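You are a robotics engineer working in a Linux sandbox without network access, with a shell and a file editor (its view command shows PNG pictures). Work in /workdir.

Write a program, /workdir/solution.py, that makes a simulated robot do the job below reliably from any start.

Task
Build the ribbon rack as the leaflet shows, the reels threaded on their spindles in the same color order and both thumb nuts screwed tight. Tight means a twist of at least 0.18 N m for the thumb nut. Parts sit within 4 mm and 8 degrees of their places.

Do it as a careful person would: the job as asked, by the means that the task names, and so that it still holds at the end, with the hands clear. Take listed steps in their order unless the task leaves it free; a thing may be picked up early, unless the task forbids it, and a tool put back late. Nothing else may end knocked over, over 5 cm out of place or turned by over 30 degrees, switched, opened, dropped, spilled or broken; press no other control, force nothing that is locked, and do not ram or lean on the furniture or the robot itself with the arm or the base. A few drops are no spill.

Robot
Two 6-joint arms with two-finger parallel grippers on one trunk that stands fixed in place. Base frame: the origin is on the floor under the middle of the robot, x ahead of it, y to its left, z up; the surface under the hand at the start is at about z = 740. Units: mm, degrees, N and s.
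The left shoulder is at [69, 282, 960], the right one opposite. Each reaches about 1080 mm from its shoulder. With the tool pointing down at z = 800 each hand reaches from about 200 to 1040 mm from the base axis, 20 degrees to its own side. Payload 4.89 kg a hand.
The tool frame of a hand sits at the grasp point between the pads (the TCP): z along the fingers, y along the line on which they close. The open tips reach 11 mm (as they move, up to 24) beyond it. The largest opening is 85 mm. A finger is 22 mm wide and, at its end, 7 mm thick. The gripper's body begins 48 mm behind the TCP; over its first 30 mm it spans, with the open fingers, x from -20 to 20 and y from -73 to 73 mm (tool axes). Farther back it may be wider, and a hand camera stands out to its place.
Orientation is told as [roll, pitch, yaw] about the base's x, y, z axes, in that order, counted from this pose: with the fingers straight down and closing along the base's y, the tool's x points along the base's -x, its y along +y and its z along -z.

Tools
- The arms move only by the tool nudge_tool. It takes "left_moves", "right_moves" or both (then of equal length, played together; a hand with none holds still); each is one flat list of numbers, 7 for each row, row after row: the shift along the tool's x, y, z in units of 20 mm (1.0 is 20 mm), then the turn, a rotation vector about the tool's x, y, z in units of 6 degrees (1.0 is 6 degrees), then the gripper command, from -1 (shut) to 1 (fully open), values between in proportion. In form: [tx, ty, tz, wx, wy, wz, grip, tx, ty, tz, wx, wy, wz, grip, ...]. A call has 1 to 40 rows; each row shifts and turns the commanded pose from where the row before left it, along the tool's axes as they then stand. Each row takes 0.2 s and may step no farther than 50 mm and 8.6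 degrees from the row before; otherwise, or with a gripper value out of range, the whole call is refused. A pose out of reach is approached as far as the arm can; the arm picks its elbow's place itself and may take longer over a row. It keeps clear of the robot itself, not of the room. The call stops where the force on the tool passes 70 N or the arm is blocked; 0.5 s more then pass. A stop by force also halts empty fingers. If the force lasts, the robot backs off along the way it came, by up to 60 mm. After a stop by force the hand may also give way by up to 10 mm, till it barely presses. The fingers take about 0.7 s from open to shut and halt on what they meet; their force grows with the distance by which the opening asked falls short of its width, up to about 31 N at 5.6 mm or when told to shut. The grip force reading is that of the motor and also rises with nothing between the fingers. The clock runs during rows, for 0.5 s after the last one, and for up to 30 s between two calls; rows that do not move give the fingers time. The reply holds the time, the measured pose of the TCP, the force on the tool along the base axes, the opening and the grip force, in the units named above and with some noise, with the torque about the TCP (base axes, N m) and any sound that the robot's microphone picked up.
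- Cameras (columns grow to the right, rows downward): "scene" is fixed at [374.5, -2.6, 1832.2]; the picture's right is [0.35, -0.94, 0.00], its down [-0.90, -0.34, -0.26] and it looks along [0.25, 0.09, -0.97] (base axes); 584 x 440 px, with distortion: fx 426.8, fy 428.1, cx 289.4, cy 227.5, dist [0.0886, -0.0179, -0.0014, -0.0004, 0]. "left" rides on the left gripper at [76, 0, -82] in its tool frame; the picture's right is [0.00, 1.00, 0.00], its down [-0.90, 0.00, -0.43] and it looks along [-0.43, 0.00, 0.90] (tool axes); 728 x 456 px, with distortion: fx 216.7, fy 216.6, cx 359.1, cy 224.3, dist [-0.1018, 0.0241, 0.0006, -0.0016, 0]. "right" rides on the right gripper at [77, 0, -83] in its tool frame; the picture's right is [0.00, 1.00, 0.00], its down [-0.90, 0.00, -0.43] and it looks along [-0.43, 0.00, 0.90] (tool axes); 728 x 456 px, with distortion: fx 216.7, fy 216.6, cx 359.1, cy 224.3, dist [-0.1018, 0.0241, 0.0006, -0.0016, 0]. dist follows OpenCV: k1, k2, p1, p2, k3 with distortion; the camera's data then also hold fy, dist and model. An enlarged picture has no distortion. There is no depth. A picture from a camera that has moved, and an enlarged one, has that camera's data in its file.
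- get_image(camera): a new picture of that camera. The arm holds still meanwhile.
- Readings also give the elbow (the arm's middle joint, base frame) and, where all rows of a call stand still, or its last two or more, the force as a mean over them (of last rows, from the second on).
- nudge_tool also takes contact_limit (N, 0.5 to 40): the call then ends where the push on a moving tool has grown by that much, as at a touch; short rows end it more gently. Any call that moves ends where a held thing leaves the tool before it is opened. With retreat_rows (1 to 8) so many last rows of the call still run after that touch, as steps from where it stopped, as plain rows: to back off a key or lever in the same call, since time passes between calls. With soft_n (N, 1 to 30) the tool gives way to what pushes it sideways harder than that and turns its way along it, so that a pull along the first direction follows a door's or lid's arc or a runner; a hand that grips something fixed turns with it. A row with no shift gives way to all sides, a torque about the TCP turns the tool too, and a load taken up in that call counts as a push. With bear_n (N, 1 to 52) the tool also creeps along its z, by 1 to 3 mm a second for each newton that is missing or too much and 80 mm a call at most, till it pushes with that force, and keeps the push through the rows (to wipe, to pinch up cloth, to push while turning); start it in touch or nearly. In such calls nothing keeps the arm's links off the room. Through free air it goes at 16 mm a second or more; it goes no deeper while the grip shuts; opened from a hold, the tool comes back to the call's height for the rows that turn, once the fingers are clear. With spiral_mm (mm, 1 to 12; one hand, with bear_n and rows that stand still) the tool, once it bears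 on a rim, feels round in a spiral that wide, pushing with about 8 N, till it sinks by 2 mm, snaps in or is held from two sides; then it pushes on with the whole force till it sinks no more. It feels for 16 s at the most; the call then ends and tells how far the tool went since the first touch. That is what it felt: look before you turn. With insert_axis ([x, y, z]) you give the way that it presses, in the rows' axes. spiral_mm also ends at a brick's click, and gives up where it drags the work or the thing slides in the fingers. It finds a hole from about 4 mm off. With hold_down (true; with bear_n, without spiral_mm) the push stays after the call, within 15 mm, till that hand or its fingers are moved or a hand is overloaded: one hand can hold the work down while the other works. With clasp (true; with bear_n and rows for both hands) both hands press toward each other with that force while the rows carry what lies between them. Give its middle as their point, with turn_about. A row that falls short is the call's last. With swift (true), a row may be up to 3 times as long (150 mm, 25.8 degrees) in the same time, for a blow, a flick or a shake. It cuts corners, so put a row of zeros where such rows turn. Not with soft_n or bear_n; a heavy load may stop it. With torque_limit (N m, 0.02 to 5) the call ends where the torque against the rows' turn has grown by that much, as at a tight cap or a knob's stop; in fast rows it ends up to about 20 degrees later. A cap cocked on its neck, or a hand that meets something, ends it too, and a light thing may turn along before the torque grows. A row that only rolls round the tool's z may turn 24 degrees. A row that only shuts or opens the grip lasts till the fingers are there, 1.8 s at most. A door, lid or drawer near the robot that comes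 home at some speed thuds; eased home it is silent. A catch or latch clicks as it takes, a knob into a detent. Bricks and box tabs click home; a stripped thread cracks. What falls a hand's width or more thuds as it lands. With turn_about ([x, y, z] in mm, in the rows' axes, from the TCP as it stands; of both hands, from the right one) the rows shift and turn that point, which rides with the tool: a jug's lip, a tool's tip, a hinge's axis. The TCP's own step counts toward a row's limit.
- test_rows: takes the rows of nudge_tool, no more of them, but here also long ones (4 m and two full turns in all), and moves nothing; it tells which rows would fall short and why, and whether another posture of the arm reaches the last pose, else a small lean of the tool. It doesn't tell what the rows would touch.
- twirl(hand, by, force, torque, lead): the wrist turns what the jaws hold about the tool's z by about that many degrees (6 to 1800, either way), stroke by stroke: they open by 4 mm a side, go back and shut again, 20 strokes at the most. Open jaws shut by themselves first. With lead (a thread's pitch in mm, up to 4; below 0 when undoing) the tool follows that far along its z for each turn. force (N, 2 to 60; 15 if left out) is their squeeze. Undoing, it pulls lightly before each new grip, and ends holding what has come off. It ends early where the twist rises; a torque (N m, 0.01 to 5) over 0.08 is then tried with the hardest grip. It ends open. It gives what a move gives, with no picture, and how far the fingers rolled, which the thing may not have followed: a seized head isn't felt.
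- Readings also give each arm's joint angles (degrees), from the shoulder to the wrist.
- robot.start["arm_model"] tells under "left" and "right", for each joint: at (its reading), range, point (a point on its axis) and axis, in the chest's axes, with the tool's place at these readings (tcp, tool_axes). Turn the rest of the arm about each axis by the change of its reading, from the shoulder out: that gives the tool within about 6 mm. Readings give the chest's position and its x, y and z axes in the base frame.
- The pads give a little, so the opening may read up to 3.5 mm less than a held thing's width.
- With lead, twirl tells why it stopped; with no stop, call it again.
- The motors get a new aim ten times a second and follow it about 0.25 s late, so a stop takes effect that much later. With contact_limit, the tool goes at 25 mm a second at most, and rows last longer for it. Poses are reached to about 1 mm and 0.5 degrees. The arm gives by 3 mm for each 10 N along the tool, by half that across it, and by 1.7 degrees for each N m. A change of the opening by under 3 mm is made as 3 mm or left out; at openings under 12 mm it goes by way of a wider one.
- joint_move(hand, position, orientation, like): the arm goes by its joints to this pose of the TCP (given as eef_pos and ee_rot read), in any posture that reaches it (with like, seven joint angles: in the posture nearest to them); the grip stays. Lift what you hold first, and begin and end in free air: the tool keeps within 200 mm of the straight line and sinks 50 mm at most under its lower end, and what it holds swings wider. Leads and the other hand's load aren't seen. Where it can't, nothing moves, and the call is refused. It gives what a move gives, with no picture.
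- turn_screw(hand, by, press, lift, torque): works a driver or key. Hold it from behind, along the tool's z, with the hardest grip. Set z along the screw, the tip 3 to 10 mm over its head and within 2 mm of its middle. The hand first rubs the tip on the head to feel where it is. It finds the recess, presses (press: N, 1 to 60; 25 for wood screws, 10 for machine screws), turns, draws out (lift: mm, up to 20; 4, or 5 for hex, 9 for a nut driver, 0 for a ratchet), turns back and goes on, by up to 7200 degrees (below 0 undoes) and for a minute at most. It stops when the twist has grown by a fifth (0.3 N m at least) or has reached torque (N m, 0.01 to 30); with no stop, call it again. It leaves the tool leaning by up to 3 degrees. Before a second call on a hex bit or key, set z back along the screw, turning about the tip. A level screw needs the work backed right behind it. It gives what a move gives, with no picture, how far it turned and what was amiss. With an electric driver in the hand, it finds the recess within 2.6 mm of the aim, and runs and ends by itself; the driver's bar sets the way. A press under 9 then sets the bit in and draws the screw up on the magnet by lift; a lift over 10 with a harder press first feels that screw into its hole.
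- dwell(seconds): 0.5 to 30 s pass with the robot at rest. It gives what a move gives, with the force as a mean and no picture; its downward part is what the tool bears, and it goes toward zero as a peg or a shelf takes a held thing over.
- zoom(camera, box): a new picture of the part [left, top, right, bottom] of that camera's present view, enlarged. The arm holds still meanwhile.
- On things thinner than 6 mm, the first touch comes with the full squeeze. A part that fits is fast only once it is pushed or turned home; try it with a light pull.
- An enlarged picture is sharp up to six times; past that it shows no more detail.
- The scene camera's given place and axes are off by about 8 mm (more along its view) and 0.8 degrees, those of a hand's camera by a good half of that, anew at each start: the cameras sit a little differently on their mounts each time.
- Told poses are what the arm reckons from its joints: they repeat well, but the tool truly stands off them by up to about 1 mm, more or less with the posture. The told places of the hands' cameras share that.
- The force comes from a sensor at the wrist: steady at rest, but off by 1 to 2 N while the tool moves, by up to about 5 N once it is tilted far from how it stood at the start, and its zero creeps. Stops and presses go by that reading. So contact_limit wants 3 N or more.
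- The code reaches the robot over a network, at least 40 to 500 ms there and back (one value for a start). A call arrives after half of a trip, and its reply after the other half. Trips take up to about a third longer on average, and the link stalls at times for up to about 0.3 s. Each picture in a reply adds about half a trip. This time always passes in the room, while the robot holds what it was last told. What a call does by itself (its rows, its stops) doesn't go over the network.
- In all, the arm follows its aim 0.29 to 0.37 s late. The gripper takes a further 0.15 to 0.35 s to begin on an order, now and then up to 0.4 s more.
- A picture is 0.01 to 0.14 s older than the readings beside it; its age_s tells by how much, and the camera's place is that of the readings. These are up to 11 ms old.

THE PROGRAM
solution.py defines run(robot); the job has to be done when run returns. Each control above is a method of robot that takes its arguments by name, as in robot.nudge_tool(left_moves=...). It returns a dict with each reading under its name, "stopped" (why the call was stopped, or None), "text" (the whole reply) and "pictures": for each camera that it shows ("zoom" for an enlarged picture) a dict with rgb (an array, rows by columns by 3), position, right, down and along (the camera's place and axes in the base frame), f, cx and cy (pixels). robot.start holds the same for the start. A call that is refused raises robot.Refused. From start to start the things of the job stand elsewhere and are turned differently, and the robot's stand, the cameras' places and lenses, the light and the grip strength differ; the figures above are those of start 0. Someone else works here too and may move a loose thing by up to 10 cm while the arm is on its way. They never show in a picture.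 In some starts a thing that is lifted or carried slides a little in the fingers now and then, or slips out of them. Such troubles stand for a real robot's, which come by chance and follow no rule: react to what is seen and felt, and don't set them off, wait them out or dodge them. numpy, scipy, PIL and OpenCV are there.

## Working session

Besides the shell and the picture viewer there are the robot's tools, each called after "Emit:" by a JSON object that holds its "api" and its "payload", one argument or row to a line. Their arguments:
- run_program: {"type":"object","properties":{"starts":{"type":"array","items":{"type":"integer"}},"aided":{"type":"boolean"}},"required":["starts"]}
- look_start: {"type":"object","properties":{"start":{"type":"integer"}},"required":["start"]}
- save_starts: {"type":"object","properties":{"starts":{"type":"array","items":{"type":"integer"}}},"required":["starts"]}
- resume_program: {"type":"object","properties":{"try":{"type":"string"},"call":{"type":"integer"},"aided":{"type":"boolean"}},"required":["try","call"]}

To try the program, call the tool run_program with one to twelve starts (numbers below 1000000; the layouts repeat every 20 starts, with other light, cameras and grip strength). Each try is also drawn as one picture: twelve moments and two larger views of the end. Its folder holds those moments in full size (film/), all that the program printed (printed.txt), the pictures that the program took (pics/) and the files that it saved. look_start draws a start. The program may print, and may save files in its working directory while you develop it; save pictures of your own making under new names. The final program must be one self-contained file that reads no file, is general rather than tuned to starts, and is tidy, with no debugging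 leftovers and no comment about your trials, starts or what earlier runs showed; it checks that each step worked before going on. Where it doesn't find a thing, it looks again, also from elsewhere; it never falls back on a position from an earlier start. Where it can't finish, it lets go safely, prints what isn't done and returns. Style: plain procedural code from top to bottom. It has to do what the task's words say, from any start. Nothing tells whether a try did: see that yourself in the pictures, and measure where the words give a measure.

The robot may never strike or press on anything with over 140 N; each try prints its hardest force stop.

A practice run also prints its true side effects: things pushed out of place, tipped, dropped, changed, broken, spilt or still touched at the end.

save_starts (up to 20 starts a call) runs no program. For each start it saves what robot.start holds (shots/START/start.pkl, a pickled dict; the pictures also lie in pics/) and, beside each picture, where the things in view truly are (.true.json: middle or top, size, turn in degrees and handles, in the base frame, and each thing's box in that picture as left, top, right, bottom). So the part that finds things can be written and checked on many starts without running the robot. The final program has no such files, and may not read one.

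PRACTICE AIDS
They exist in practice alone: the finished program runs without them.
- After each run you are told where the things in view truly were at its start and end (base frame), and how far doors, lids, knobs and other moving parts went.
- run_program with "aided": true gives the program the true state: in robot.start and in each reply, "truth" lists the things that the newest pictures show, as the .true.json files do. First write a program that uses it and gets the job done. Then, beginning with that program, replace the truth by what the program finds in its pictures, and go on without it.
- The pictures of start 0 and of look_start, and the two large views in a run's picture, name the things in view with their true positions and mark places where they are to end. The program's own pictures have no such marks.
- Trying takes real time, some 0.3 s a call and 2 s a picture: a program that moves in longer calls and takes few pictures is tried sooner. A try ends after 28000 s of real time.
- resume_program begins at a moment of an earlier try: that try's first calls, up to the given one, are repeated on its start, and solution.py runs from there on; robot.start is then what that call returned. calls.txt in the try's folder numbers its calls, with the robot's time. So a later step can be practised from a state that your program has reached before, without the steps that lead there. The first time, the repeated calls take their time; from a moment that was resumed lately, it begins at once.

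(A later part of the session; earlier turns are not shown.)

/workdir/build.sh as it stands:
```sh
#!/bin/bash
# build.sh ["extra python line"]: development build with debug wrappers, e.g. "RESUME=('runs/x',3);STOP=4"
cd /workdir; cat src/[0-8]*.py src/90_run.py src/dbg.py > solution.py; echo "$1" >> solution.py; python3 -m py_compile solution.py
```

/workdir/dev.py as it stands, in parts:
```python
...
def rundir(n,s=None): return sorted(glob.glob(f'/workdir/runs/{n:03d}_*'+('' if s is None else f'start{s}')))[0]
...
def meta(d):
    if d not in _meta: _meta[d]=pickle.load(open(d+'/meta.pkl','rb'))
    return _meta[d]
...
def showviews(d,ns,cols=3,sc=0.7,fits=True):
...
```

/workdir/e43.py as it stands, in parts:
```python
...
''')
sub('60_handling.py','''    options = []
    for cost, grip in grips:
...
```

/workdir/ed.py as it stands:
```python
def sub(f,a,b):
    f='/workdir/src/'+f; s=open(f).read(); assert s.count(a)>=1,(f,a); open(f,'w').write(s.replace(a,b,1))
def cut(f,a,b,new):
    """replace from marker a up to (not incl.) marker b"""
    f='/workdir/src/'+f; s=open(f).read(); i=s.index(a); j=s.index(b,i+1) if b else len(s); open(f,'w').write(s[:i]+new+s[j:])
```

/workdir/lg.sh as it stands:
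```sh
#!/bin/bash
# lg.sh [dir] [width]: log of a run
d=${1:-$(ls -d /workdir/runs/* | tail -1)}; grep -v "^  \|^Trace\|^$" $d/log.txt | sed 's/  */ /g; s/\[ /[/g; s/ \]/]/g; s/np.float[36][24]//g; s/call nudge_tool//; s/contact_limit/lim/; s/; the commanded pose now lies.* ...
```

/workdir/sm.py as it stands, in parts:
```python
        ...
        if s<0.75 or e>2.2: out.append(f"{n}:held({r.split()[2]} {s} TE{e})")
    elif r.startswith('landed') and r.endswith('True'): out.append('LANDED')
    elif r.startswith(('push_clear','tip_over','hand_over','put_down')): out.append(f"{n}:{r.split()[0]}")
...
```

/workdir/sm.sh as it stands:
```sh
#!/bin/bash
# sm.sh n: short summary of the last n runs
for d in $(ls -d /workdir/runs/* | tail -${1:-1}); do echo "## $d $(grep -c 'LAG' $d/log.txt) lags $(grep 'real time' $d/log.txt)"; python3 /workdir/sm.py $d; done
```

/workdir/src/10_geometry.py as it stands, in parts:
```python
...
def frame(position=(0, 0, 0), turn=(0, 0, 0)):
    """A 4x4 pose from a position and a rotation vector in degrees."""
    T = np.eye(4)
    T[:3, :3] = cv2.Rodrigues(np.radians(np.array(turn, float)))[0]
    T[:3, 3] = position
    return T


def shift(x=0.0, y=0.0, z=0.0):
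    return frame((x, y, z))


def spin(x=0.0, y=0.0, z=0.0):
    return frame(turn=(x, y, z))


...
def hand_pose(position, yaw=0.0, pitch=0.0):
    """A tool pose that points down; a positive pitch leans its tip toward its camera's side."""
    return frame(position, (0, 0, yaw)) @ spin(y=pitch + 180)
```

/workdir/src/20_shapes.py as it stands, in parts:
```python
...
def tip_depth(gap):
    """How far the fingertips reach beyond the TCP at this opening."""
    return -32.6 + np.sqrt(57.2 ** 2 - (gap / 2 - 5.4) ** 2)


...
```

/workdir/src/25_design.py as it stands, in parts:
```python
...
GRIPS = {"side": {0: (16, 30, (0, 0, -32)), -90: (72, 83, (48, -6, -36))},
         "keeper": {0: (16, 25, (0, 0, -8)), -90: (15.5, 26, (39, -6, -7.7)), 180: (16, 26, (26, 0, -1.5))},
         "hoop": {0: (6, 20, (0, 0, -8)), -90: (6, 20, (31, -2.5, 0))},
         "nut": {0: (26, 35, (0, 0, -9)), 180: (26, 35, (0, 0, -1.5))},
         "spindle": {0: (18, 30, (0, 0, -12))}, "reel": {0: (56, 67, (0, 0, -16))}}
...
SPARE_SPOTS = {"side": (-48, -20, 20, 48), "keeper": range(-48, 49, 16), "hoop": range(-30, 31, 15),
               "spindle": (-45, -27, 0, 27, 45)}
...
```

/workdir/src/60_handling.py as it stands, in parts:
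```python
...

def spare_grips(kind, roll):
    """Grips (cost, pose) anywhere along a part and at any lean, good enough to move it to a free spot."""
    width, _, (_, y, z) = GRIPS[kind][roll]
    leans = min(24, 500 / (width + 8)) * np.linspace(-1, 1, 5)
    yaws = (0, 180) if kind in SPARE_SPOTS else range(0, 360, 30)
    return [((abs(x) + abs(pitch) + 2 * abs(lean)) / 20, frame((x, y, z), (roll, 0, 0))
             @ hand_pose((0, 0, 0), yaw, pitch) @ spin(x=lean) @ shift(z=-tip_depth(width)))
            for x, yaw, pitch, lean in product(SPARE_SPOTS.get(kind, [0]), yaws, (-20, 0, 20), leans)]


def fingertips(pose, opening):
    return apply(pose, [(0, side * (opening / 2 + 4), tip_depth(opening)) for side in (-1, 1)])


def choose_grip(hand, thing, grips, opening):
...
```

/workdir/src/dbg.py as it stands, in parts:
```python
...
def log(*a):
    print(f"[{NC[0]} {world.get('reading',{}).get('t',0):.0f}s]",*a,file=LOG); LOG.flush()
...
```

```bash
cd /workdir && ./lg.sh "" 200 | cut -c1-200
```

```text
[477 960s] === step 6 fit_keeper ('left',)
[477 960s] landed left keeper False
[481 966s] examine left keeper@713,64,756 t90 0.84 -> ('keeper@714,64,756 t90 0.94', 0.99, 'TE', '[0.1 -0.5 -0.1]')
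[481 966s] choose_grip 28 [39. 18.55 -7.7 -90. -0. 0.] room -3.3
[481 966s] choose_grip 210 [16. 18.55 -7.7 -90. -0. 0.] room -1.6
[485 980s]  left {'lim': 6} [728.7, 75.4, 786.1] F [0.8, 1.4, 0.4] gap 24.8 | row 6: touch
[485 980s] SETBACK the fingers met something on the way to the keeper
[488 986s] landed left keeper False
[492 991s] examine left keeper@714,64,756 t90 0.84 -> ('keeper@714,64,756 t90 0.93', 0.99, 'TE', '[-0. -0.5 0.3]')
[492 991s] choose_grip 28 [39. 18.55 -7.7 -90. -0. 0.] room -3.8
[492 991s] choose_grip 210 [-0. 16.88 -16.61 -111.28 -0. 0.] room 3.2
[496 1007s]  left {'lim': 6} [710.2, 80.5, 777.5] F [0.7, 0.9, -0.3] gap 25.6 | 
[500 1022s]  left {'lim': 5} [600.0, 334.1, 779.2] F [0.8, 0.7, -0.4] gap 9.2 | row 30: touch
[502 1026s] put_down left
[502 1026s] SETBACK the keeper was hemmed in
[505 1030s] landed left keeper False
[509 1037s] examine left keeper@605,320,756 t90 1.00 -> ('keeper@603,319,756 t90 0.93', 0.99, 'TE', '[0.4 -0.2 -0.4]')
[509 1037s] choose_grip 28 [39. 18.55 -7.7 -90. -0. 0.] room 8
[513 1046s]  left {'lim': 6} [639.0, 337.3, 774.6] F [1.3, 0.8, -0.5] gap 26.0 | 
[515 1050s] pick left keeper@603,319,756 t90 0.83 [603.37 319.27 755.64 89.27 11.72 11.79] gap 16.0 share 0.99
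[518 1051s] passing_place [614.99 -50.06 955.25 45. 0. 0.] [-0. 0. 16.54 0. 180. 0.]
[523 1062s] measure_held left keeper [-39.31 -7.95 -17.81 90.09 0.3 -0.04] 0.99 TE [-0.5 -0.1 0.9]
[523 1062s] line_up left err [-0.44 -0.58 -0.89] [0.19 0.37 -0.13]
[525 1068s]  right {'lim': 6} [615.0, -62.4, 966.4] F [-1.4, -0.1, 2.1] gap 32.0 | 
[529 1078s] hand_over right
[531 1080s] find_base [735.24 -52.34 769.87 0. 0. -0.2] 1.0
[535 1085s] sight_part side [-1.42 -2.81 0.31 2.12 0.05 -0.03] 0.86 TE [-0.5 -0.2 -0.3]
[538 1090s] measure_held right keeper [-0.58 -0.4 -16.81 0.02 0.2 -0.05] 0.95 TE [-0.6 -0.5 0.1]
[540 1092s] measure_held right keeper [-0.34 -0.12 -16.51 0.05 0.24 -0.1] 0.92 TE [0.1 -0.3 0.8]
[542 1095s] measure_held right keeper [-0.6 -0.12 -16.6 0.06 0.21 -0.17] 0.97 TE [-0.4 -0.1 1.]
[542 1095s] line_up right err [0.02 0.2 -0.47] [-0.36 -0.14 -0.24]
[543 1100s]  right {'lim': 5.0} [748.2, 13.9, 850.2] F [-0.4, 0.6, 0.8] gap 16.0 | row 20: touch
[543 1100s] lower high 0.43
[549 1108s] sight_part keeper [-0.27 3.55 -0.17 -1.54 -0.36 -0.46] 0.96 TE [-0.7 0.1 0.4]
[549 1108s] choose_grip 14 [-0. 0. 16.54 0. -0. 0.] room 4.3
[553 1114s]  right {'lim': 6} [747.3, 16.9, 849.1] F [0.2, 0.4, 0.4] gap 24.8 | 
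[555 1118s] pick right keeper@747,17,833 t1 0.86 [747.3 17.04 833.13 0.58 -0.3 -0.69] gap 16.0 share 0.93
[555 1118s] SETBACK the left keeper does not sit in its place
[556 1119s] landed left keeper False
[560 1127s] measure_held right keeper [0.64 -0.16 -16.7 -0.28 0.18 -0.02] 0.99 TE [-0. -0.5 0.2]
[563 1134s] find_base [735.07 -52.46 769.73 0. 0. -0.19] 0.98
[567 1139s] sight_part side [-0.99 0.46 0.05 -0.1 0.01 -0.03] 0.84 TE [-0.2 -0.1 0.3]
[570 1144s] measure_held right keeper [0.64 0.07 -16.7 -0.21 0.21 -0.13] 0.96 TE [-0.1 0.2 0.1]
[570 1144s] line_up right err [0.13 0.16 0.02] [0.49 0.19 -0.1]
[571 1149s]  right {'lim': 5.0} [747.7, 17.2, 849.5] F [-0.5, 0.5, 1.2] gap 16.0 | row 20: touch
[571 1149s] lower high 0.02
[577 1157s] sight_part keeper [0.33 0.45 0.67 -0.18 -0.07 -0.19] 0.97 TE [-0.9 0.4 0.7]
[578 1161s] real time 102.79360580444336
```

```bash
cd /workdir && cat > e44.py <<'EOF'
from ed import *
cut('60_handling.py','def spare_grips(','def fingertips(','''def spare_grips(kind, roll):
    """Grips (cost, pose) anywhere along a part and at any lean, good enough to move it to a free spot."""
    width, _, (_, y, z) = GRIPS[kind][roll]
    yaws = (0, 180) if kind in SPARE_SPOTS else range(0, 360, 30)
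    leans = min(24, 500 / (width + 8)) * np.linspace(-1, 1, 5)
    grips = []
    for x, yaw, pitch, lean in product(SPARE_SPOTS.get(kind, [0]), yaws, (-20, 0, 20), leans):
        tips = hand_pose((0, 0, (width / 2 + 10) * np.radians(abs(lean))), yaw, pitch) @ spin(x=lean)
        grips.append(((abs(x) + abs(pitch) + 2 * abs(lean)) / 20,
                      frame((x, y, z), (roll, 0, 0)) @ tips @ shift(z=-tip_depth(width))))
    return grips


''')
EOF
python3 e44.py; sed -i "s/    elif r.startswith('landed')/    elif r.startswith('choose_grip'):\n        if float(r.split()[-1])<2: out.append(f\"{n}:room{r.split()[-1]}\")\n    elif r.startswith('landed')/" sm.py; ./build.sh "MAXSET=24;LIMIT=1500;DROP={k:(0.12 if k=='reel' else 0.4,3,45) for k in STANCES}"
```

```text
(no output)
```

Emit:
{"api": "run_program", "payload": {
  "starts": [210,213,205,211,212,214],
  "aided": true
}}

```text
start 210: the program ran to its end; ended at 574 s after 263 calls; force stops 0; side effects: none; picture: runs/038_start210/film.png
truly, at the start (base frame, mm): rack base middle [685.0, 0.0, 759.0], turned -90.0 degrees; slotted side middle [725.0, 155.0, 793.0], turned -90.0 degrees; keeper strip middle [489.0, 405.0, 752.0], turned 35.0 degrees; slotted side middle [725.0, 215.0, 793.0], turned -90.0 degrees; keeper strip middle [590.0, 216.0, 756.0], turned 179.0 degrees; spindle middle [715.0, 336.0, 765.0], turned 90.0 degrees; ribbon reel middle [770.0, -274.0, 759.0], turned -63.0 degrees; ribbon reel middle [536.0, -137.0, 759.0], turned -19.0 degrees; ribbon reel middle [533.0, -351.0, 759.0], turned 10.0 degrees; ribbon reel middle [750.0, -180.0, 759.0], turned -90.0 degrees; spindle middle [715.0, 386.0, 765.0], turned 90.0 degrees; ribbon reel middle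 [515.0, -252.0, 759.0], turned 174.0 degrees; ribbon reel middle [778.0, -427.0, 759.0], turned -128.0 degrees; ribbon reel middle [650.0, -180.0, 759.0], turned -90.0 degrees; ribbon reel middle [640.0, -382.0, 759.0], turned 118.0 degrees; guide hoop middle [535.0, 185.0, 774.0], turned -90.0 degrees
truly, at the end (base frame, mm): rack base middle [686.0, 0.0, 759.0], turned -90.0 degrees; slotted side middle [681.0, -208.0, 778.0], turned 91.0 degrees; keeper strip middle [489.0, 405.0, 752.0], turned 35.0 degrees; slotted side middle [728.0, -82.0, 778.0], turned 131.0 degrees; keeper strip middle [590.0, 216.0, 756.0], turned 179.0 degrees; spindle middle [715.0, 336.0, 765.0], turned 90.0 degrees; ribbon reel middle [770.0, -274.0, 759.0], turned -63.0 degrees; ribbon reel middle [536.0, -137.0, 759.0], turned -19.0 degrees; ribbon reel middle [533.0, -351.0, 759.0], turned 10.0 degrees; ribbon reel middle [750.0, -180.0, 759.0], turned -90.0 degrees; spindle middle [715.0, 386.0, 765.0], turned 90.0 degrees; ribbon reel middle [515.0, -252.0, 759.0], turned 174.0 degrees; ribbon reel middle [778.0, -427.0, 759.0], turned -128.0 degrees; ribbon reel middle [651.0, -178.0, 759.0], turned -91.0 degrees; ribbon reel middle [640.0, -382.0, 759.0], turned 118.0 degrees; guide hoop middle [535.0, 185.0, 774.0], turned -90.0 degrees
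Stopped, as the right hand did not get there: it presses on something. Not done: the right side, the left side, the back spindle, the front spindle, the right keeper strip, the left keeper strip, the right thumb nut, the left thumb nut, the guide hoop.

start 213: the program ran to its end; ended at 3846 s after 1500 calls; force stops 0; side effects: none; picture: runs/038_start213/film.png
truly, at the start (base frame, mm): rack base middle [735.0, 50.0, 759.0], turned -90.0 degrees; slotted side middle [775.0, 205.0, 793.0], turned -90.0 degrees; keeper strip middle [542.0, 288.0, 756.0], turned -175.0 degrees; slotted side middle [775.0, 265.0, 793.0], turned -90.0 degrees; keeper strip middle [535.0, 478.0, 752.0], turned 9.0 degrees; spindle middle [765.0, 386.0, 765.0], turned 90.0 degrees; ribbon reel middle [881.0, -231.0, 756.0], turned 106.0 degrees; ribbon reel middle [710.0, -352.0, 759.0], turned -19.0 degrees; ribbon reel middle [694.0, -231.0, 759.0], turned -33.0 degrees; ribbon reel middle [785.0, -151.0, 759.0], turned 87.0 degrees; spindle middle [765.0, 436.0, 765.0], turned 90.0 degrees; ribbon reel middle [524.0, -126.0, 757.0], turned -93.0 degrees; ribbon reel middle [816.0, -350.0, 759.0], turned -79.0 degrees; ribbon reel middle [681.0, -125.0, 759.0], turned 33.0 degrees; ribbon reel middle [582.0, -322.0, 759.0], turned -34.0 degrees; guide hoop middle [585.0, 235.0, 774.0], turned -90.0 degrees
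truly, at the end (base frame, mm): rack base middle [740.0, 45.0, 759.0], turned -92.0 degrees; slotted side middle [752.0, -24.0, 797.0], turned -92.0 degrees; keeper strip middle [752.0, -24.0, 825.0], turned -92.0 degrees; slotted side middle [756.0, 114.0, 797.0], turned -92.0 degrees; keeper strip middle [756.0, 114.0, 825.0], turned -91.0 degrees; spindle middle [790.0, 41.0, 805.0], turned 179.0 degrees; ribbon reel middle [719.0, 91.0, 803.0], turned -2.0 degrees; ribbon reel middle [719.0, 69.0, 803.0], turned 179.0 degrees; ribbon reel middle [717.0, 18.0, 803.0], turned -2.0 degrees; ribbon reel middle [716.0, -4.0, 803.0], turned 178.0 degrees; spindle middle [718.0, 43.0, 805.0], turned 178.0 degrees; ribbon reel middle [791.0, 88.0, 803.0], turned 179.0 degrees; ribbon reel middle [790.0, 66.0, 803.0], turned 179.0 degrees; ribbon reel middle [789.0, 16.0, 803.0], turned 179.0 degrees; ribbon reel middle [789.0, -6.0, 803.0], turned -1.0 degrees; guide hoop middle [624.0, 79.0, 764.0], turned 3.0 degrees
limit')
                                    ^^^^^^^^^^^^^^^^^^^^^^^^^^^^^^^
RuntimeError: dev limit

start 205: the program ran to its end; ended at 1711 s after 720 calls; force stops 0; side effects: none; picture: runs/038_start205/film.png
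truly, at the start (base frame, mm): rack base middle [735.0, -50.0, 759.0], turned -90.0 degrees; slotted side middle [775.0, 105.0, 793.0], turned -90.0 degrees; keeper strip middle [536.0, 90.0, 756.0], turned -11.0 degrees; slotted side middle [775.0, 165.0, 793.0], turned -90.0 degrees; keeper strip middle [560.0, 310.0, 752.0], turned -76.0 degrees; spindle middle [765.0, 286.0, 765.0], turned 90.0 degrees; ribbon reel middle [795.0, -333.0, 759.0], turned -105.0 degrees; ribbon reel middle [626.0, -194.0, 759.0], turned -101.0 degrees; ribbon reel middle [596.0, -435.0, 759.0], turned -69.0 degrees; ribbon reel middle [810.0, -198.0, 759.0], turned -103.0 degrees; spindle middle [765.0, 336.0, 765.0], turned 90.0 degrees; ribbon reel middle [542.0, -199.0, 759.0], turned 79.0 degrees; ribbon reel middle [798.0, -460.0, 759.0], turned -138.0 degrees; ribbon reel middle [723.0, -190.0, 759.0], turned -93.0 degrees; ribbon reel middle [714.0, -313.0, 759.0], turned -173.0 degrees; guide hoop middle [585.0, 135.0, 774.0], turned -90.0 degrees
truly, at the end (base frame, mm): rack base middle [735.0, -50.0, 759.0], turned -90.0 degrees; slotted side middle [749.0, -119.0, 797.0], turned -90.0 degrees; keeper strip middle [748.0, -118.0, 825.0], turned -90.0 degrees; slotted side middle [749.0, 19.0, 797.0], turned -90.0 degrees; keeper strip middle [749.0, 19.0, 825.0], turned -90.0 degrees; spindle middle [784.0, -50.0, 805.0], turned 0.0 degrees; ribbon reel middle [713.0, -2.0, 803.0], turned 180.0 degrees; ribbon reel middle [713.0, -24.0, 803.0], turned 180.0 degrees; ribbon reel middle [714.0, -74.0, 803.0], turned 1.0 degrees; ribbon reel middle [714.0, -96.0, 803.0], turned 0.0 degrees; spindle middle [713.0, -49.0, 805.0], turned -180.0 degrees; ribbon reel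 middle [784.0, -3.0, 803.0], turned 0.0 degrees; ribbon reel middle [785.0, -25.0, 803.0], turned 180.0 degrees; ribbon reel middle [784.0, -75.0, 803.0], turned 0.0 degrees; ribbon reel middle [784.0, -98.0, 803.0], turned 0.0 degrees; guide hoop middle [584.0, 135.0, 775.0], turned -90.0 degrees
Stopped, as the nut does not sink onto the stud. Not done: the right thumb nut, the left thumb nut, the guide hoop.

start 211: the program ran to its end; ended at 888 s after 333 calls; force stops 0; side effects: ribbon spindle is still touched; picture: runs/038_start211/film.png
truly, at the start (base frame, mm): rack base middle [735.0, 0.0, 759.0], turned -90.0 degrees; slotted side middle [775.0, 155.0, 793.0], turned -90.0 degrees; keeper strip middle [575.0, 345.0, 756.0], turned 0.0 degrees; slotted side middle [775.0, 215.0, 793.0], turned -90.0 degrees; keeper strip middle [630.0, 345.0, 756.0], turned 0.0 degrees; spindle middle [765.0, 336.0, 765.0], turned 90.0 degrees; ribbon reel middle [896.0, -260.0, 751.0], turned -59.0 degrees; ribbon reel middle [553.0, -192.0, 759.0], turned 167.0 degrees; ribbon reel middle [597.0, -369.0, 759.0], turned 15.0 degrees; ribbon reel middle [786.0, -264.0, 759.0], turned -162.0 degrees; spindle middle [765.0, 386.0, 765.0], turned 90.0 degrees; ribbon reel middle [590.0, -65.0, 759.0], turned -156.0 degrees; ribbon reel middle [664.0, -283.0, 759.0], turned 30.0 degrees; ribbon reel middle [723.0, -165.0, 759.0], turned -5.0 degrees; ribbon reel middle [698.0, -395.0, 759.0], turned -34.0 degrees; guide hoop middle [585.0, 185.0, 774.0], turned -90.0 degrees
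truly, at the end (base frame, mm): rack base middle [735.0, 0.0, 759.0], turned -90.0 degrees; slotted side middle [749.0, -69.0, 797.0], turned -90.0 degrees; keeper strip middle [575.0, 345.0, 756.0], turned 0.0 degrees; slotted side middle [748.0, 69.0, 797.0], turned -90.0 degrees; keeper strip middle [630.0, 345.0, 756.0], turned 0.0 degrees; spindle middle [626.0, 491.0, 884.0], turned -30.0 degrees; ribbon reel middle [896.0, -260.0, 751.0], turned -59.0 degrees; ribbon reel middle [553.0, -192.0, 759.0], turned 167.0 degrees; ribbon reel middle [597.0, -369.0, 759.0], turned 15.0 degrees; ribbon reel middle [786.0, -264.0, 759.0], turned -162.0 degrees; spindle middle [765.0, 386.0, 765.0], turned 90.0 degrees; ribbon reel middle [632.0, -86.0, 773.0], turned -86.0 degrees; ribbon reel middle [610.0, 464.0, 882.0], turned 152.0 degrees; ribbon reel middle [723.0, -165.0, 759.0], turned -5.0 degrees; ribbon reel middle [698.0, -395.0, 759.0], turned -34.0 degrees; guide hoop middle [585.0, 185.0, 774.0], turned -90.0 degrees
limit')
                                    ^^^^^^^^^^^^^^^^^^^^^^^^^^^^^^^
RuntimeError: dev limit

start 212: the program ran to its end; ended at 4745 s after 1500 calls; force stops 0; side effects: ribbon strip on the floor; picture: runs/038_start212/film.png
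truly, at the start (base frame, mm): rack base middle [685.0, 50.0, 759.0], turned -90.0 degrees; slotted side middle [725.0, 205.0, 793.0], turned -90.0 degrees; keeper strip middle [479.0, 362.0, 752.0], turned 16.0 degrees; slotted side middle [725.0, 265.0, 793.0], turned -90.0 degrees; keeper strip middle [498.0, 201.0, 756.0], turned -167.0 degrees; spindle middle [715.0, 386.0, 765.0], turned 90.0 degrees; ribbon reel middle [821.0, -227.0, 758.0], turned -103.0 degrees; ribbon reel middle [492.0, -50.0, 759.0], turned -125.0 degrees; ribbon reel middle [595.0, -384.0, 758.0], turned -159.0 degrees; ribbon reel middle [729.0, -107.0, 759.0], turned -177.0 degrees; spindle middle [715.0, 436.0, 765.0], turned 90.0 degrees; ribbon reel middle [510.0, -216.0, 759.0], turned 26.0 degrees; ribbon reel middle [749.0, -353.0, 759.0], turned -139.0 degrees; ribbon reel middle [650.0, -102.0, 759.0], turned 170.0 degrees; ribbon reel middle [661.0, -246.0, 759.0], turned 75.0 degrees; guide hoop middle [535.0, 235.0, 774.0], turned -90.0 degrees
truly, at the end (base frame, mm): rack base middle [685.0, 50.0, 759.0], turned -90.0 degrees; slotted side middle [698.0, -19.0, 797.0], turned -90.0 degrees; keeper strip middle [698.0, -19.0, 825.0], turned 90.0 degrees; slotted side middle [698.0, 119.0, 797.0], turned -90.0 degrees; spindle middle [734.0, 52.0, 805.0], turned 0.0 degrees; ribbon reel middle [662.0, 100.0, 803.0], turned 180.0 degrees; ribbon reel middle [662.0, 78.0, 803.0], turned 180.0 degrees; ribbon reel middle [661.0, 28.0, 803.0], turned -180.0 degrees; ribbon reel middle [662.0, 6.0, 803.0], turned 0.0 degrees; spindle middle [661.0, 53.0, 805.0], turned -180.0 degrees; ribbon reel middle [734.0, 99.0, 803.0], turned 0.0 degrees; ribbon reel middle [735.0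, 77.0, 803.0], turned -180.0 degrees; ribbon reel middle [735.0, 27.0, 803.0], turned 0.0 degrees; ribbon reel middle [734.0, 5.0, 803.0], turned -180.0 degrees; guide hoop middle [535.0, 235.0, 774.0], turned -90.0 degrees; thumb nut middle [489.0, 96.0, 755.0], turned 180.0 degrees
limit')
                                    ^^^^^^^^^^^^^^^^^^^^^^^^^^^^^^^
RuntimeError: dev limit

start 214: the program ran to its end; ended at 3439 s after 1500 calls; force stops 0; side effects: none; picture: runs/038_start214/film.png
truly, at the start (base frame, mm): rack base middle [685.0, -50.0, 759.0], turned -90.0 degrees; slotted side middle [725.0, 105.0, 793.0], turned -90.0 degrees; keeper strip middle [497.0, 292.0, 756.0], turned -177.0 degrees; slotted side middle [725.0, 165.0, 793.0], turned -90.0 degrees; keeper strip middle [588.0, 214.0, 756.0], turned -16.0 degrees; spindle middle [715.0, 286.0, 765.0], turned 90.0 degrees; ribbon reel middle [723.0, -319.0, 759.0], turned 140.0 degrees; ribbon reel middle [620.0, -311.0, 759.0], turned 61.0 degrees; ribbon reel middle [663.0, -472.0, 759.0], turned -4.0 degrees; ribbon reel middle [750.0, -230.0, 759.0], turned -90.0 degrees; spindle middle [715.0, 336.0, 765.0], turned 90.0 degrees; ribbon reel middle [532.0, -364.0, 759.0], turned -76.0 degrees; ribbon reel middle [777.0, -434.0, 759.0], turned -176.0 degrees; ribbon reel middle [481.0, 22.0, 758.0], turned 49.0 degrees; ribbon reel middle [608.0, -401.0, 759.0], turned -179.0 degrees; guide hoop middle [535.0, 135.0, 774.0], turned -90.0 degrees
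truly, at the end (base frame, mm): rack base middle [655.0, -23.0, 759.0], turned -78.0 degrees; slotted side middle [812.0, -59.0, 798.0], turned -60.0 degrees; keeper strip middle [654.0, 47.0, 825.0], turned -76.0 degrees; slotted side middle [654.0, 47.0, 798.0], turned -78.0 degrees; keeper strip middle [811.0, -58.0, 770.0], turned -60.0 degrees; spindle middle [736.0, -15.0, 798.0], turned 18.0 degrees; ribbon reel middle [492.0, -144.0, 775.0], turned -135.0 degrees; ribbon reel middle [507.0, -163.0, 776.0], turned 47.0 degrees; ribbon reel middle [557.0, -212.0, 775.0], turned 47.0 degrees; ribbon reel middle [573.0, -227.0, 775.0], turned 47.0 degrees; spindle middle [532.0, -186.0, 774.0], turned -135.0 degrees; ribbon reel middle [708.0, 25.0, 801.0], turned -127.0 degrees; ribbon reel middle [721.0, 6.0, 799.0], turned -157.0 degrees; ribbon reel middle [751.0, -37.0, 797.0], turned 28.0 degrees; ribbon reel middle [767.0, -57.0, 793.0], turned -157.0 degrees; guide hoop middle [535.0, 135.0, 774.0], turned -90.0 degrees
limit')
                                    ^^^^^^^^^^^^^^^^^^^^^^^^^^^^^^^
RuntimeError: dev limit
```

```bash
cd /workdir && ./sm.sh 6 | cut -c1-2200
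```

```text
## /workdir/runs/038_start205 13 lags [720 1711s] real time 996.9017164707184
0:are  | 40:side h-0.73  | 69:side DROP+14+67+69 <<89 the side cannot be made out in the fingers>> <<95 the side cannot be made out in the fingers>> 100:put_down h0.7  | 127:spindle (thud) DROP-110+106+125 <<154 the spindle left hand>> 160:room1.8 <<164 the fingers met something on the way to the spindle>> 170:put_down 174:room-4.1 <<181 the spindle left hand>> 189:room-0.4 h0.4  | 324:spindle 339:ex(reel/oran 1.12 [('0.17', '0.19')]) <<392 the reel is no longer where it was>> 399:None(reel/yellow@596,-434,770) h-0.05  | 476:keeper h0.1  | 505:keeper h0.26  | 532:nut (thud) DROP+55-44+166 <<548 the nut left hand>> 556:None(nut@796,-92,762) <<566 the fingers met something on the way to the nut>> <<577 the fingers met something on the way to the nut>> <<588 the fingers met something on the way to the nut>> <<599 the fingers met something on the way to the nut>> <<610 the fingers met something on the way to the nut>> <<621 the fingers met something on the way to the nut>> 628:room-4 638:put_down <<638 the nut was hemmed in>> h-2.05 <<664 the nut does not sink onto the stud>> h0.35 <<684 the nut does not sink onto the stud>> 690:put_down h-2.18 <<713 the nut does not sink onto the stud>> 719:put_down
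## /workdir/runs/038_start210 18 lags [263 574s] real time 432.62614607810974
0:are  | 40:side (thud) DROP+18-63+156 <<54 the side left hand>> 58:base0.74 62:sight0.09 <<62 the right side is not seen in its place>> 70:None(side@702,-63,819) 75:None(side@698,-69,823) 88:base0.74 <<91 the left hand did not get there: it presses on something>> 100:base0.74 <<103 the left hand did not get there: it presses on something>> 109:put_down 121:base0.74 <<124 the left hand did not get there: it presses on something>> 133:base0.74 <<136 the left hand did not get there: it presses on something>> 142:put_down 154:base0.74 <<157 the left hand did not get there: it presses on something>> 166:base0.74 <<169 the left hand did not get there: it presses on something>> 175:put_down 180:None(side@634,189,819) S*3 193:None(side@726,-109,778) S 219:hand_over 221:base0.75 <<224 the right hand did not get there: it presses on something>> 233:base0.75 <<235 the right hand did not get there: it presses on something>> 241:put_down 253:base0.75 <<256 the right hand did not get there: it presses on something>> (thud) DROP+26-293+153 <<260 the side right hand>>
## /workdir/runs/038_start211 2 lags [334 888s] real time 922.1243898868561
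0:are  | 40:side DROP+40+154+72 <<51 the side left hand>> h15.9 h0.92  | 86:side h0.52  | 114:spindle (thud) DROP-117-130+144 <<164 the reel right hand>> 170:None(reel/blue@619,-128,770) 175:None(reel/blue@627,-86,770) 180:None(reel/blue@628,-86,770) 185:None(reel/blue@628,-89,770) S*12 <<213 no blue reel was found>> 219:None(reel/blue@631,-90,773) 224:None(reel/blue@628,-85,770) 229:None(reel/blue@628,-89,770) S*12 <<253 no blue reel was found>> 259:None(reel/blue@631,-90,772) 264:None(reel/blue@628,-86,770) 269:None(reel/blue@628,-86,770) S*12 <<293 no blue reel was found>> 299:None(reel/blue@631,-90,772) S*2 308:None(reel/blue@626,-84,770) 313:None(reel/blue@628,-86,770) S*10 <<333 no blue reel was found>>  | RuntimeError: dev limit
## /workdir/runs/038_start212 29 lags [1501 4732s] real time 4572.617395162582
0:are  | 40:side h12.83 h-0.15  | 74:side DROP+15+70+78 <<88 the side left hand>> 93:base0.79 LANDED  | 97:spindle <<110 the left hand did not get there: it is out of reach>> (thud) DROP-115-129+144 <<206 the reel right hand>> 213:None(reel/black@572,-78,770) h0.34  | 259:spindle (thud) DROP-169-105+115 <<285 the reel right hand>> h-0.24  | 410:keeper 416:room-1.1 (thud) DROP-131+118+167 <<425 the keeper right hand>> <<435 the keeper is no longer where it was>> 443:None(keeper@554,167,763) h19.36 h0.97  | 480:keeper 485:None(keeper@537,228,759) 490:None(keeper@538,241,755) 495:None(keeper@538,240,755) 502:None(keeper@864,-419,758) 507:None(keeper@649,144,791) S 514:None(keeper@662,138,797) 519:None(keeper@662,138,789) 524:None(keeper@681,136,843) S 533:None(keeper@692,136,848) 538:None(keeper@696,136,844) 543:None(keeper@708,137,799) S 550:None(keeper@605,14,785) 555:None(keeper@696,-30,840) 560:None(keeper@694,-35,843) S 567:None(keeper@693,-35,843) 572:None(keeper@712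,-33,770) 577:None(keeper@605,33,843) S 584:None(keeper@680,-35,828) 589:None(keeper@709,137,799) 594:None(keeper@708,138,799) S 601:None(keeper@865,-447,759) 606:None(keeper@695,121,854) 611:None(keeper@712,-30,770) S 620:None(keeper@777,3,778) 625:None(keeper@769,2,835) 630:None(keeper@711,49,856) S 637:None(keeper@713,-33,781) 642:None(keeper@643,61,854) 647:None(keeper@608,34,785) S 654:None(keeper@902,198,761) 659:None(keeper@769,101,785) 664:None(keeper@766,56,836) S 671:None(keeper@713,112,857) 676:None(keeper@904,190,759) 681:None(keeper@762,49,843) S 690:None(keeper@444,-212,777) 697:None(keeper@438,-247,763) 704:None(keeper@408,-158,763) S 714:None(keeper@441,-220,765) 719:None(keeper@434,-93,755) 724:None(keeper@435,-63,763) S 731:None(keeper@437,-40,755) 736:None(keeper@440,230,755) 741:None(keeper@439,190,755) S 748:None(keeper@441,333,763) 753:None(keeper@438,277,763) 760:None(keeper@387,-197,759) S <<767 the left hand did not get there: it is out of reach>> 776:None(keeper@538,227,755) 781:None(keeper@538,241,755) 786:None(keeper@694,136,853) 791:None(keeper@699,134,835) 796:None(keeper@698,135,843) S 803:None(keeper@695,-38,824) 808:None(keeper@715,-35,850) 813:None(keeper@699,-35,
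## /workdir/runs/038_start213 19 lags [1501 3846s] real time 3445.6028196811676
0:are  | 40:side (thud) DROP+54+26+178 <<52 the side left hand>> 60:sight0.29 <<60 the right side is not seen in its place>> 67:None(side@791,76,821) 73:None(side@746,-13,822) h-0.3  | 98:side (thud) DROP+15+69+153 <<112 the side left hand>> 120:sight0.28 <<120 the left side is not seen in its place>> 127:None(side@750,120,821) 132:None(side@751,116,818) h-0.17  | 156:spindle h-0.63  | 289:spindle h0.01  | 429:keeper h19.56 h19.76 h-0.35  | 469:keeper h-0.51  | 501:nut (thud) DROP-65+160+164 <<513 the nut left hand>> h0.32 tw920 tw900 tw207T  | 551:nut (thud) DROP+99+119+139 <<565 the nut left hand>> 572:None(nut@834,170,762) h1.28 tw920 tw900 tw145T  | 608:hoop DROP-120-0+151 <<620 the hoop left hand>> 627:None(hoop@617,50,799) 633:None(hoop@709,-64,808) 638:None(hoop@723,-61,799) 643:room-3.4 643:room-1.9 <<647 the fingers met something on the way to the hoop>> 654:room-4.4 654:room-1.8 <<656 the hoop is no longer where it was>> 663:None(hoop@752,110,831) 667:room-9.6 667:room-8.2 <<669 the left hand did not get there: it presses on something>> <<672 the left hand did not get there: stopped in row 6 (left hand): the held thing left>> 679:None(hoop@772,110,773) 684:None(hoop@812,51,819) 689:None(hoop@756,100,872) 694:None(hoop@745,103,877) 698:room-2.9 <<702 the fingers met something on the way to the hoop>> 710:None(hoop@716,106,773) 715:None(hoop@741,-377,797) 720:None(hoop@700,-382,798) 725:None(hoop@683,-383,790) 730:None(hoop@703,56,870) S 737:None(hoop@631,-379,798) 742:None(hoop@625,-382,798) 747:None(hoop@689,-382,790) S 756:None(hoop@741,58,815) 761:None(hoop@643,26,798) 766:None(hoop@647,-379,798) S 773:None(hoop@667,20,816) 778:None(hoop@748,94,870) 783:None(hoop@710,101,891) S 790:None(hoop@750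,102,878) 795:None(hoop@606,236,798) 800:None(hoop@721,157,801) S 807:None(hoop@748,55,816) 812:None(hoop@642,98,831) 817:None(hoop@671,52,812) S 824:None(hoop@895,-442,811) 829:None(hoop@869,-335,790) 835:None(hoop@868,-240,798) S 842:None(hoop@775,-72,810) 847:None(hoop@865,-210,794) 852:None(hoop@864,-110,795) S 860:None(hoop@820,53,817) 865:None(hoop@768,100,873) 870:None(hoop@820,51,814) S 877:None(hoop@820,52,813) 883:None(hoop@859,-179,811) 888:None(hoo
## /workdir/runs/038_start214 53 lags [1501 3439s] real time 2664.447568178177
0:are  | 40:side DROP+57-1+181 <<52 the side left hand>> 60:sight0.28 <<60 the right side is not seen in its place>> 68:None(side@742,-51,819) 73:None(side@699,-118,824) h-0.1  | 101:side h0.28  | 128:spindle (thud) DROP+22+332+117 <<140 the spindle left hand>> <<184 the reel is no longer where it was>> 191:None(reel/blue@532,-363,770) h0.11  | 291:spindle (thud) DROP+10+367+116 <<303 the spindle left hand>> 310:None(spindle@695,317,765) h1.03  | 446:keeper h-0.37  | 478:keeper DROP+54+44+165 <<495 the keeper left hand>> 503:room1.6 <<505 the keeper is no longer where it was>> 514:None(keeper@746,-6,764) 520:None(keeper@712,46,774) 545:hand_over h0.79  | 563:nut DROP+14-69+120 <<581 the nut right hand>> 588:None(nut@699,-117,762) h0.25 tw920 tw900 tw103T  | 624:nut 630:None(nut@638,-18,783) 634:ex(nut@650,- 0.78 []) 634:room-9.1 634:room-3.3 <<640 the fingers met something on the way to the nut>> 650:None(nut@645,-75,784) 659:tip_over 664:None(nut@657,-52,778) 668:ex(nut@659,- 0.8 []) 672:tip_over 677:None(nut@633,-53,828) S 685:None(nut@694,-51,850) 690:ex(nut@666,- 0.77 []) 694:tip_over 699:None(nut@634,-53,778) S 707:None(nut@689,-94,784) 712:ex(nut@628,- 0.76 []) 716:tip_over 721:None(nut@608,-52,828) S 728:None(nut@641,5,770) 734:None(nut@665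,-114,842) 743:tip_over S 750:None(nut@611,-54,778) <<762 the nut right hand>> 769:None(nut@742,-49,847) 777:None(nut@610,-56,783) 783:None(nut@643,-135,834) 789:None(nut@594,-83,760) 793:ex(nut@611,- 0.78 []) 797:tip_over S 804:None(nut@599,-110,778) 810:None(nut@703,-96,834) 817:None(nut@644,-104,770) S 826:None(nut@634,-46,853) 831:None(nut@692,46,783) 836:None(nut@698,54,776) S 843:None(nut@645,-21,828) 848:None(nut@643,13,850) 853:None(nut@710,56,781) S 861:None(nut@657,-103,836) 866:None(nut@771,-84,783) 871:None(nut@748,-14,835) S 878:None(nut@787,-89,752) 883:None(nut@749,-24,848) 888:None(nut@913,-123,760) S 895:None(nut@899,-183,757) 902:None(nut@942,-176,760) 910:None(nut@691,78,753) S 918:None(nut@964,-177,752) 923:None(nut@970,-168,752) 928:None(nut@977,-182,752) S 936:None(nut@635,34,781) 941:None(nut@698,-25,780) 947:None(nut@986,-174,752) S 954:None(nut@919,371,767) 959:None(nut@915,367,781) 964:None(nut
```

```bash
cd /workdir && cat > slips.py <<'EOF'
import glob,re
tot={}
for d in sorted(glob.glob('runs/*')):
    try: L=open(d+'/log.txt').read().split('\n')
    except: continue
    pick=None; forced=False; np_=0; out=[]
    for i,l in enumerate(L):
        m=re.match(r'\[(\d+) (\d+)s\] +(.*)',l)
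        if not m: continue
        n,t,r=int(m[1]),int(m[2]),m[3]
        if r.startswith('pick '): pick=(n,t,r.split()[2]); forced=False; np_+=1
        if r.startswith('FORCED'): forced=True
        if 'slipped out' in r and not forced:
            prev=[x for x in L[max(0,i-3):i] if 'call' in x]
            out.append(f"   {n} +{t-pick[1] if pick else '?'}s {r[8:60]} | {pick and pick[2]} | {re.sub(' +',' ',prev[-1])[:175] if prev else ''}")
    if out: print(d,np_,'picks'); print('\n'.join(out))
    tot[d.split('start')[1]]=tot.get(d.split('start')[1],0)+np_
print(tot,sum(tot.values()))
EOF
python3 slips.py | cut -c1-260
```

```text
runs/012_start11 10 picks
   154 +46s the reel slipped out of the right hand | reel/blue@591,-65,771 | [154 289s] call nudge_tool right {} [722.9, -164.7, 805.0] F [-0.6, 0.2, -1.6] M [-0.04, -0.05, -0.01] gap 39.6 | stopped in row 6 (right hand): the held thing left the tool
runs/013_start11 1 picks
   337 +2s the keeper slipped out of the left hand | keeper@631,345,760 | [337 655s] call nudge_tool left {} [631.2, 345.9, 907.1] F [0.0, -0.6, -0.9] M [0.09, 0.02, -0.02] gap 0.0 | stopped in row 6 (left hand): the held thing left the tool
runs/015_start3 5 picks
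   179 +9s the reel slipped out of the right hand | reel/black@801,-541,766 | [179 355s] call nudge_tool right {} [615.9, -159.2, 889.4] F [2.3, -2.2, -1.5] M [0.29, -0.1, 0.46] gap 0.4 | heard: thud / stopped in row 7 (right hand): the held thing left 
runs/016_start3 4 picks
   98 +1s the keeper slipped out of the left hand | keeper@721,95,763 | [98 190s] call nudge_tool left {} [723.8, 87.5, 927.4] F [0.2, -0.5, -0.6] M [0.09, 0.02, -0.03] gap 0.0 | stopped in row 7 (left hand): the held thing left the tool
runs/031_start44 19 picks
   78 +5s the side slipped out of the left hand | side@625,114,820 | [78 179s] call nudge_tool left {} [637.5, -34.3, 944.8] F [-0.3, 0.2, -0.2] M [-0.03, -0.04, -0.01] gap 0.0 | heard: thud / stopped in row 13 (left hand): the held thing left 
   218 +5s the reel slipped out of the right hand | reel/black@557,-412,770 | [218 440s] call nudge_tool right {} [534.6, -243.8, 907.4] F [3.0, -0.1, -1.6] M [0.21, 0.16, 0.48] gap 15.6 | heard: thud / stopped in row 20 (right hand): the held thing lef
runs/032_start206 19 picks
   459 +2s the nut slipped out of the right hand | nut@506,-9,761 | [459 1002s] call nudge_tool right {} [506.6, -9.6, 925.6] F [-1.5, 0.4, 0.4] M [-0.07, -0.21, -0.02] gap 0.0 | heard: thud / stopped in row 7 (right hand): the held thing left
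runs/038_start214 21 picks
   762 +3s the nut slipped out of the right hand | nut@641,-119,847 | [762 1729s] call nudge_tool right {} [742.0, -48.9, 950.4] F [-0.7, -0.7, -0.7] M [0.06, -0.1, -0.02] gap 0.0 | stopped in row 12 (right hand): the held thing left the tool
{'11': 22, '12': 0, '3': 28, '23': 9, '43': 17, '40': 17, '41': 17, '44': 23, '15': 17, '208': 17, '202': 21, '206': 19, '209': 33, '213': 37, '205': 36, '207': 18, '210': 11, '211': 5, '212': 16, '214': 21} 384
```

```bash
cd /workdir && python3 - <<'EOF'
exec(open('dev.py').read())
def near(d,lo,hi): return [x[1] for x in meta(d) if x[0]=='view' and lo<=x[1]<=hi]
a,b,c,e=rundir(38,211),rundir(38,210),rundir(38,213),rundir(38,205)
print(near(a,170,176),near(b,62,76),near(c,620,645),near(e,550,566),near(e,638,664))
showviews(a,[(a,near(a,170,176)[1]),(a,near(a,170,176)[2]),(b,near(b,64,76)[0]),(b,near(b,64,76)[1]),(c,near(c,620,645)[1]),(c,near(c,620,645)[-2]),(e,near(e,550,566)[-2]),(e,near(e,550,566)[-1]),(e,near(e,638,664)[1])],3,0.62)
EOF
```

```text
[170, 172, 174, 175] [62, 67, 69, 70, 72, 74, 75] [624, 626, 627, 630, 632, 633, 635, 637, 638, 641, 643, 645] [553, 555, 556, 558, 562, 564] [643, 645, 647, 653, 655, 657, 660, 662]
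```

View /workdir/v/m.png

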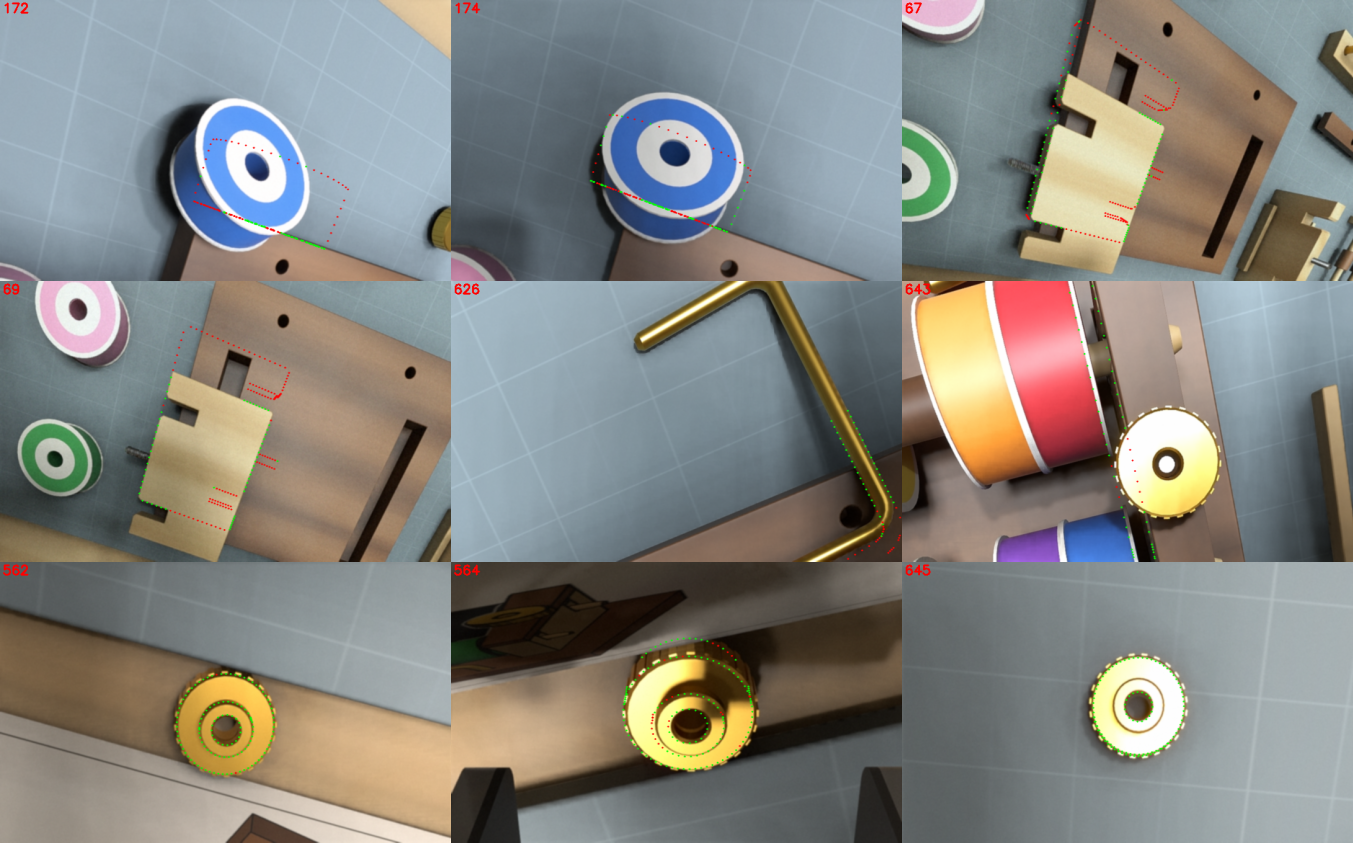

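```bash
cd /workdir && cat t11.py | head -50; cat t15.py | head -40; python3 - <<'EOF'
exec(open('/workdir/dev.py').read())
d=rundir(38,211)
t=[x for x in meta(d) if x[0]=='truth' and x[1]==174][0][2]
print(type(t), t if not isinstance(t,list) else t[:2])
EOF
```

```text
import re,sys,dev
from dev import *
from t4 import th
from multiprocessing import Pool
def jobs(d):
    out=[]; k=0
    vs=[m for m in meta(d) if m[0]=='view' and m[1]>0]; ns=[m[1] for m in vs]
    for l in open(d+'/log.txt'):
        m=re.match(r'\[(\d+) .*=== step (\d+)',l)
        if m: k=int(m[2])
        m=re.match(r'\[(\d+) \S+ examine \w+ (\w+)\S*@(-?\d+),(-?\d+),(-?\d+).*-> (.*)',l)
        if m:
            i=ns.index(int(m[1]))
            if vs[i][2]['f']<230: i-=1
            out.append((d,k,ns[i],ns[i-1],m[2],[float(x) for x in m.groups()[2:5]],m[6][:4]))
    return out
def go(j):
    d,k,a,b,kind,p,res=j
    world.clear(); world.update(pickle.load(open(d+f'/ck{k}.pkl','rb')))
    for h,n in (('right',14),('left',36)):
        n=[m[1] for m in meta(d) if m[0]=='view' and m[1]>0 and m[2]['f']<230 and m[2]['hand']==h][0]
        world['mat colour'][h]=np.log(5+colour_at(getview(d,n),world['base'],np.vstack([circle(r,-22)[8:29] for r in (125,137,150)])))
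    views=[getview(d,a),getview(d,b)]; p=np.array(p); size=np.ptp(hull_points(SHAPES[kind]),axis=0).max(); r=[]
    for F in (0.5,0.75,1.0):
        dev.FINEST=F
        f=detect(views,kind,p,25+0.5*size); f=[x for x in f if np.linalg.norm((middle_of(x)-p)[:2])<22]
        g=[x for x in f[1:] if distance(x['pose'],f[0]['pose'])>3]
        r.append(f"{f[0]['share']:.2f} z{f[0]['pose'][2,3]:.1f} t{np.degrees(np.arccos(min(1,f[0]['pose'][2,2]))):.0f} ({max([x['share'] for x in g],default=0):.2f})" if f else '-')
    return f"{d[-2:]} {a} {kind} {p.astype(int)} {res} | "+' | '.join(r)
if __name__=='__main__':
    J=jobs(rundir(28,40))+jobs(rundir(28,41))[:7]+jobs(rundir(28,44))+jobs(rundir(27))
    with Pool(4) as P:
        for r in P.imap(go,J): print(r)
# first-survey detection over recorded runs, against the truth
from dev import *
from t4 import th
from multiprocessing import Pool
import json,sys
NAMES={'side':'slotted side','spindle':'spindle','reel':'ribbon reel','keeper':'keeper strip','hoop':'guide hoop'}
def go(d):
    world.clear(); world.update(pickle.load(open(d+'/ck1.pkl','rb'))); world['things']=[]
    s=int(d.split('start')[1]); T={}
    for f in glob.glob(f'shots/{s%20}/pics/*.true.json'):
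        t=json.load(open(f)); t=t['things'] if isinstance(t,dict) else t
        for x in t: T[(x['name'],tuple(np.round(x['centre'])))]=1
    ns=[m[1] for m in meta(d) if m[0]=='view' and m[2]['f']<230 and m[1]>0][:8]
    for h,n in (('right',ns[0]),('left',ns[5])):
        world['mat colour'][h]=np.log(5+colour_at(getview(d,n),world['base'],np.vstack([circle(r,-22)[8:29] for r in (125,137,150)])))
    for n,spot in zip(ns[1:5]+ns[6:],FIRST_SPOTS['right']+FIRST_SPOTS['left']):
        v=getview(d,n); remember([t for k in STANCES for t in detect([v],k,world['base'][:3,3]+(spot[0]-30,spot[1],-22),250,True)])
    out=[]; used=set()
    for k,name in NAMES.items():
        sc=[]
        for (nm,c) in T:
            if nm!=name: continue
            m=[t for t in world['things'] if t['kind']==k and np.linalg.norm(middle_of(t)[:2]-c[:2])<15]
            sc.append(m[0]['score'] if m else 0); used|={id(t) for t in m}
        out.append(f"{k[:3]} {min(sc):.2f}")
    return d[-7:]+' '+' '.join(out)+' | '+', '.join(f"{t['kind'][:3]} {t['score']:.2f}" for t in world['things'] if id(t) not in used)
if __name__=='__main__':
    with Pool(2) as P:
        for r in P.imap(go,[rundir(25),rundir(27),rundir(28,40)]+sorted(glob.glob('/workdir/runs/03[1-9]*'))): print(r)
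<class 'list'> [{'name': 'rack base', 'centre': [735.0, 0.0, 759.0], 'size': [196.0, 175.0, 22.0], 'yaw': -90.0, 'tilt': 0, 'foot_top_z': [748.0, 770.0]}, {'name': 'slotted side', 'centre': [749.0, -69.0, 797.0], 'size': [16.0, 116.0, 91.0], 'yaw': -90.0, 'tilt': 0, 'foot_top_z': [752.0, 843.0]}]
```

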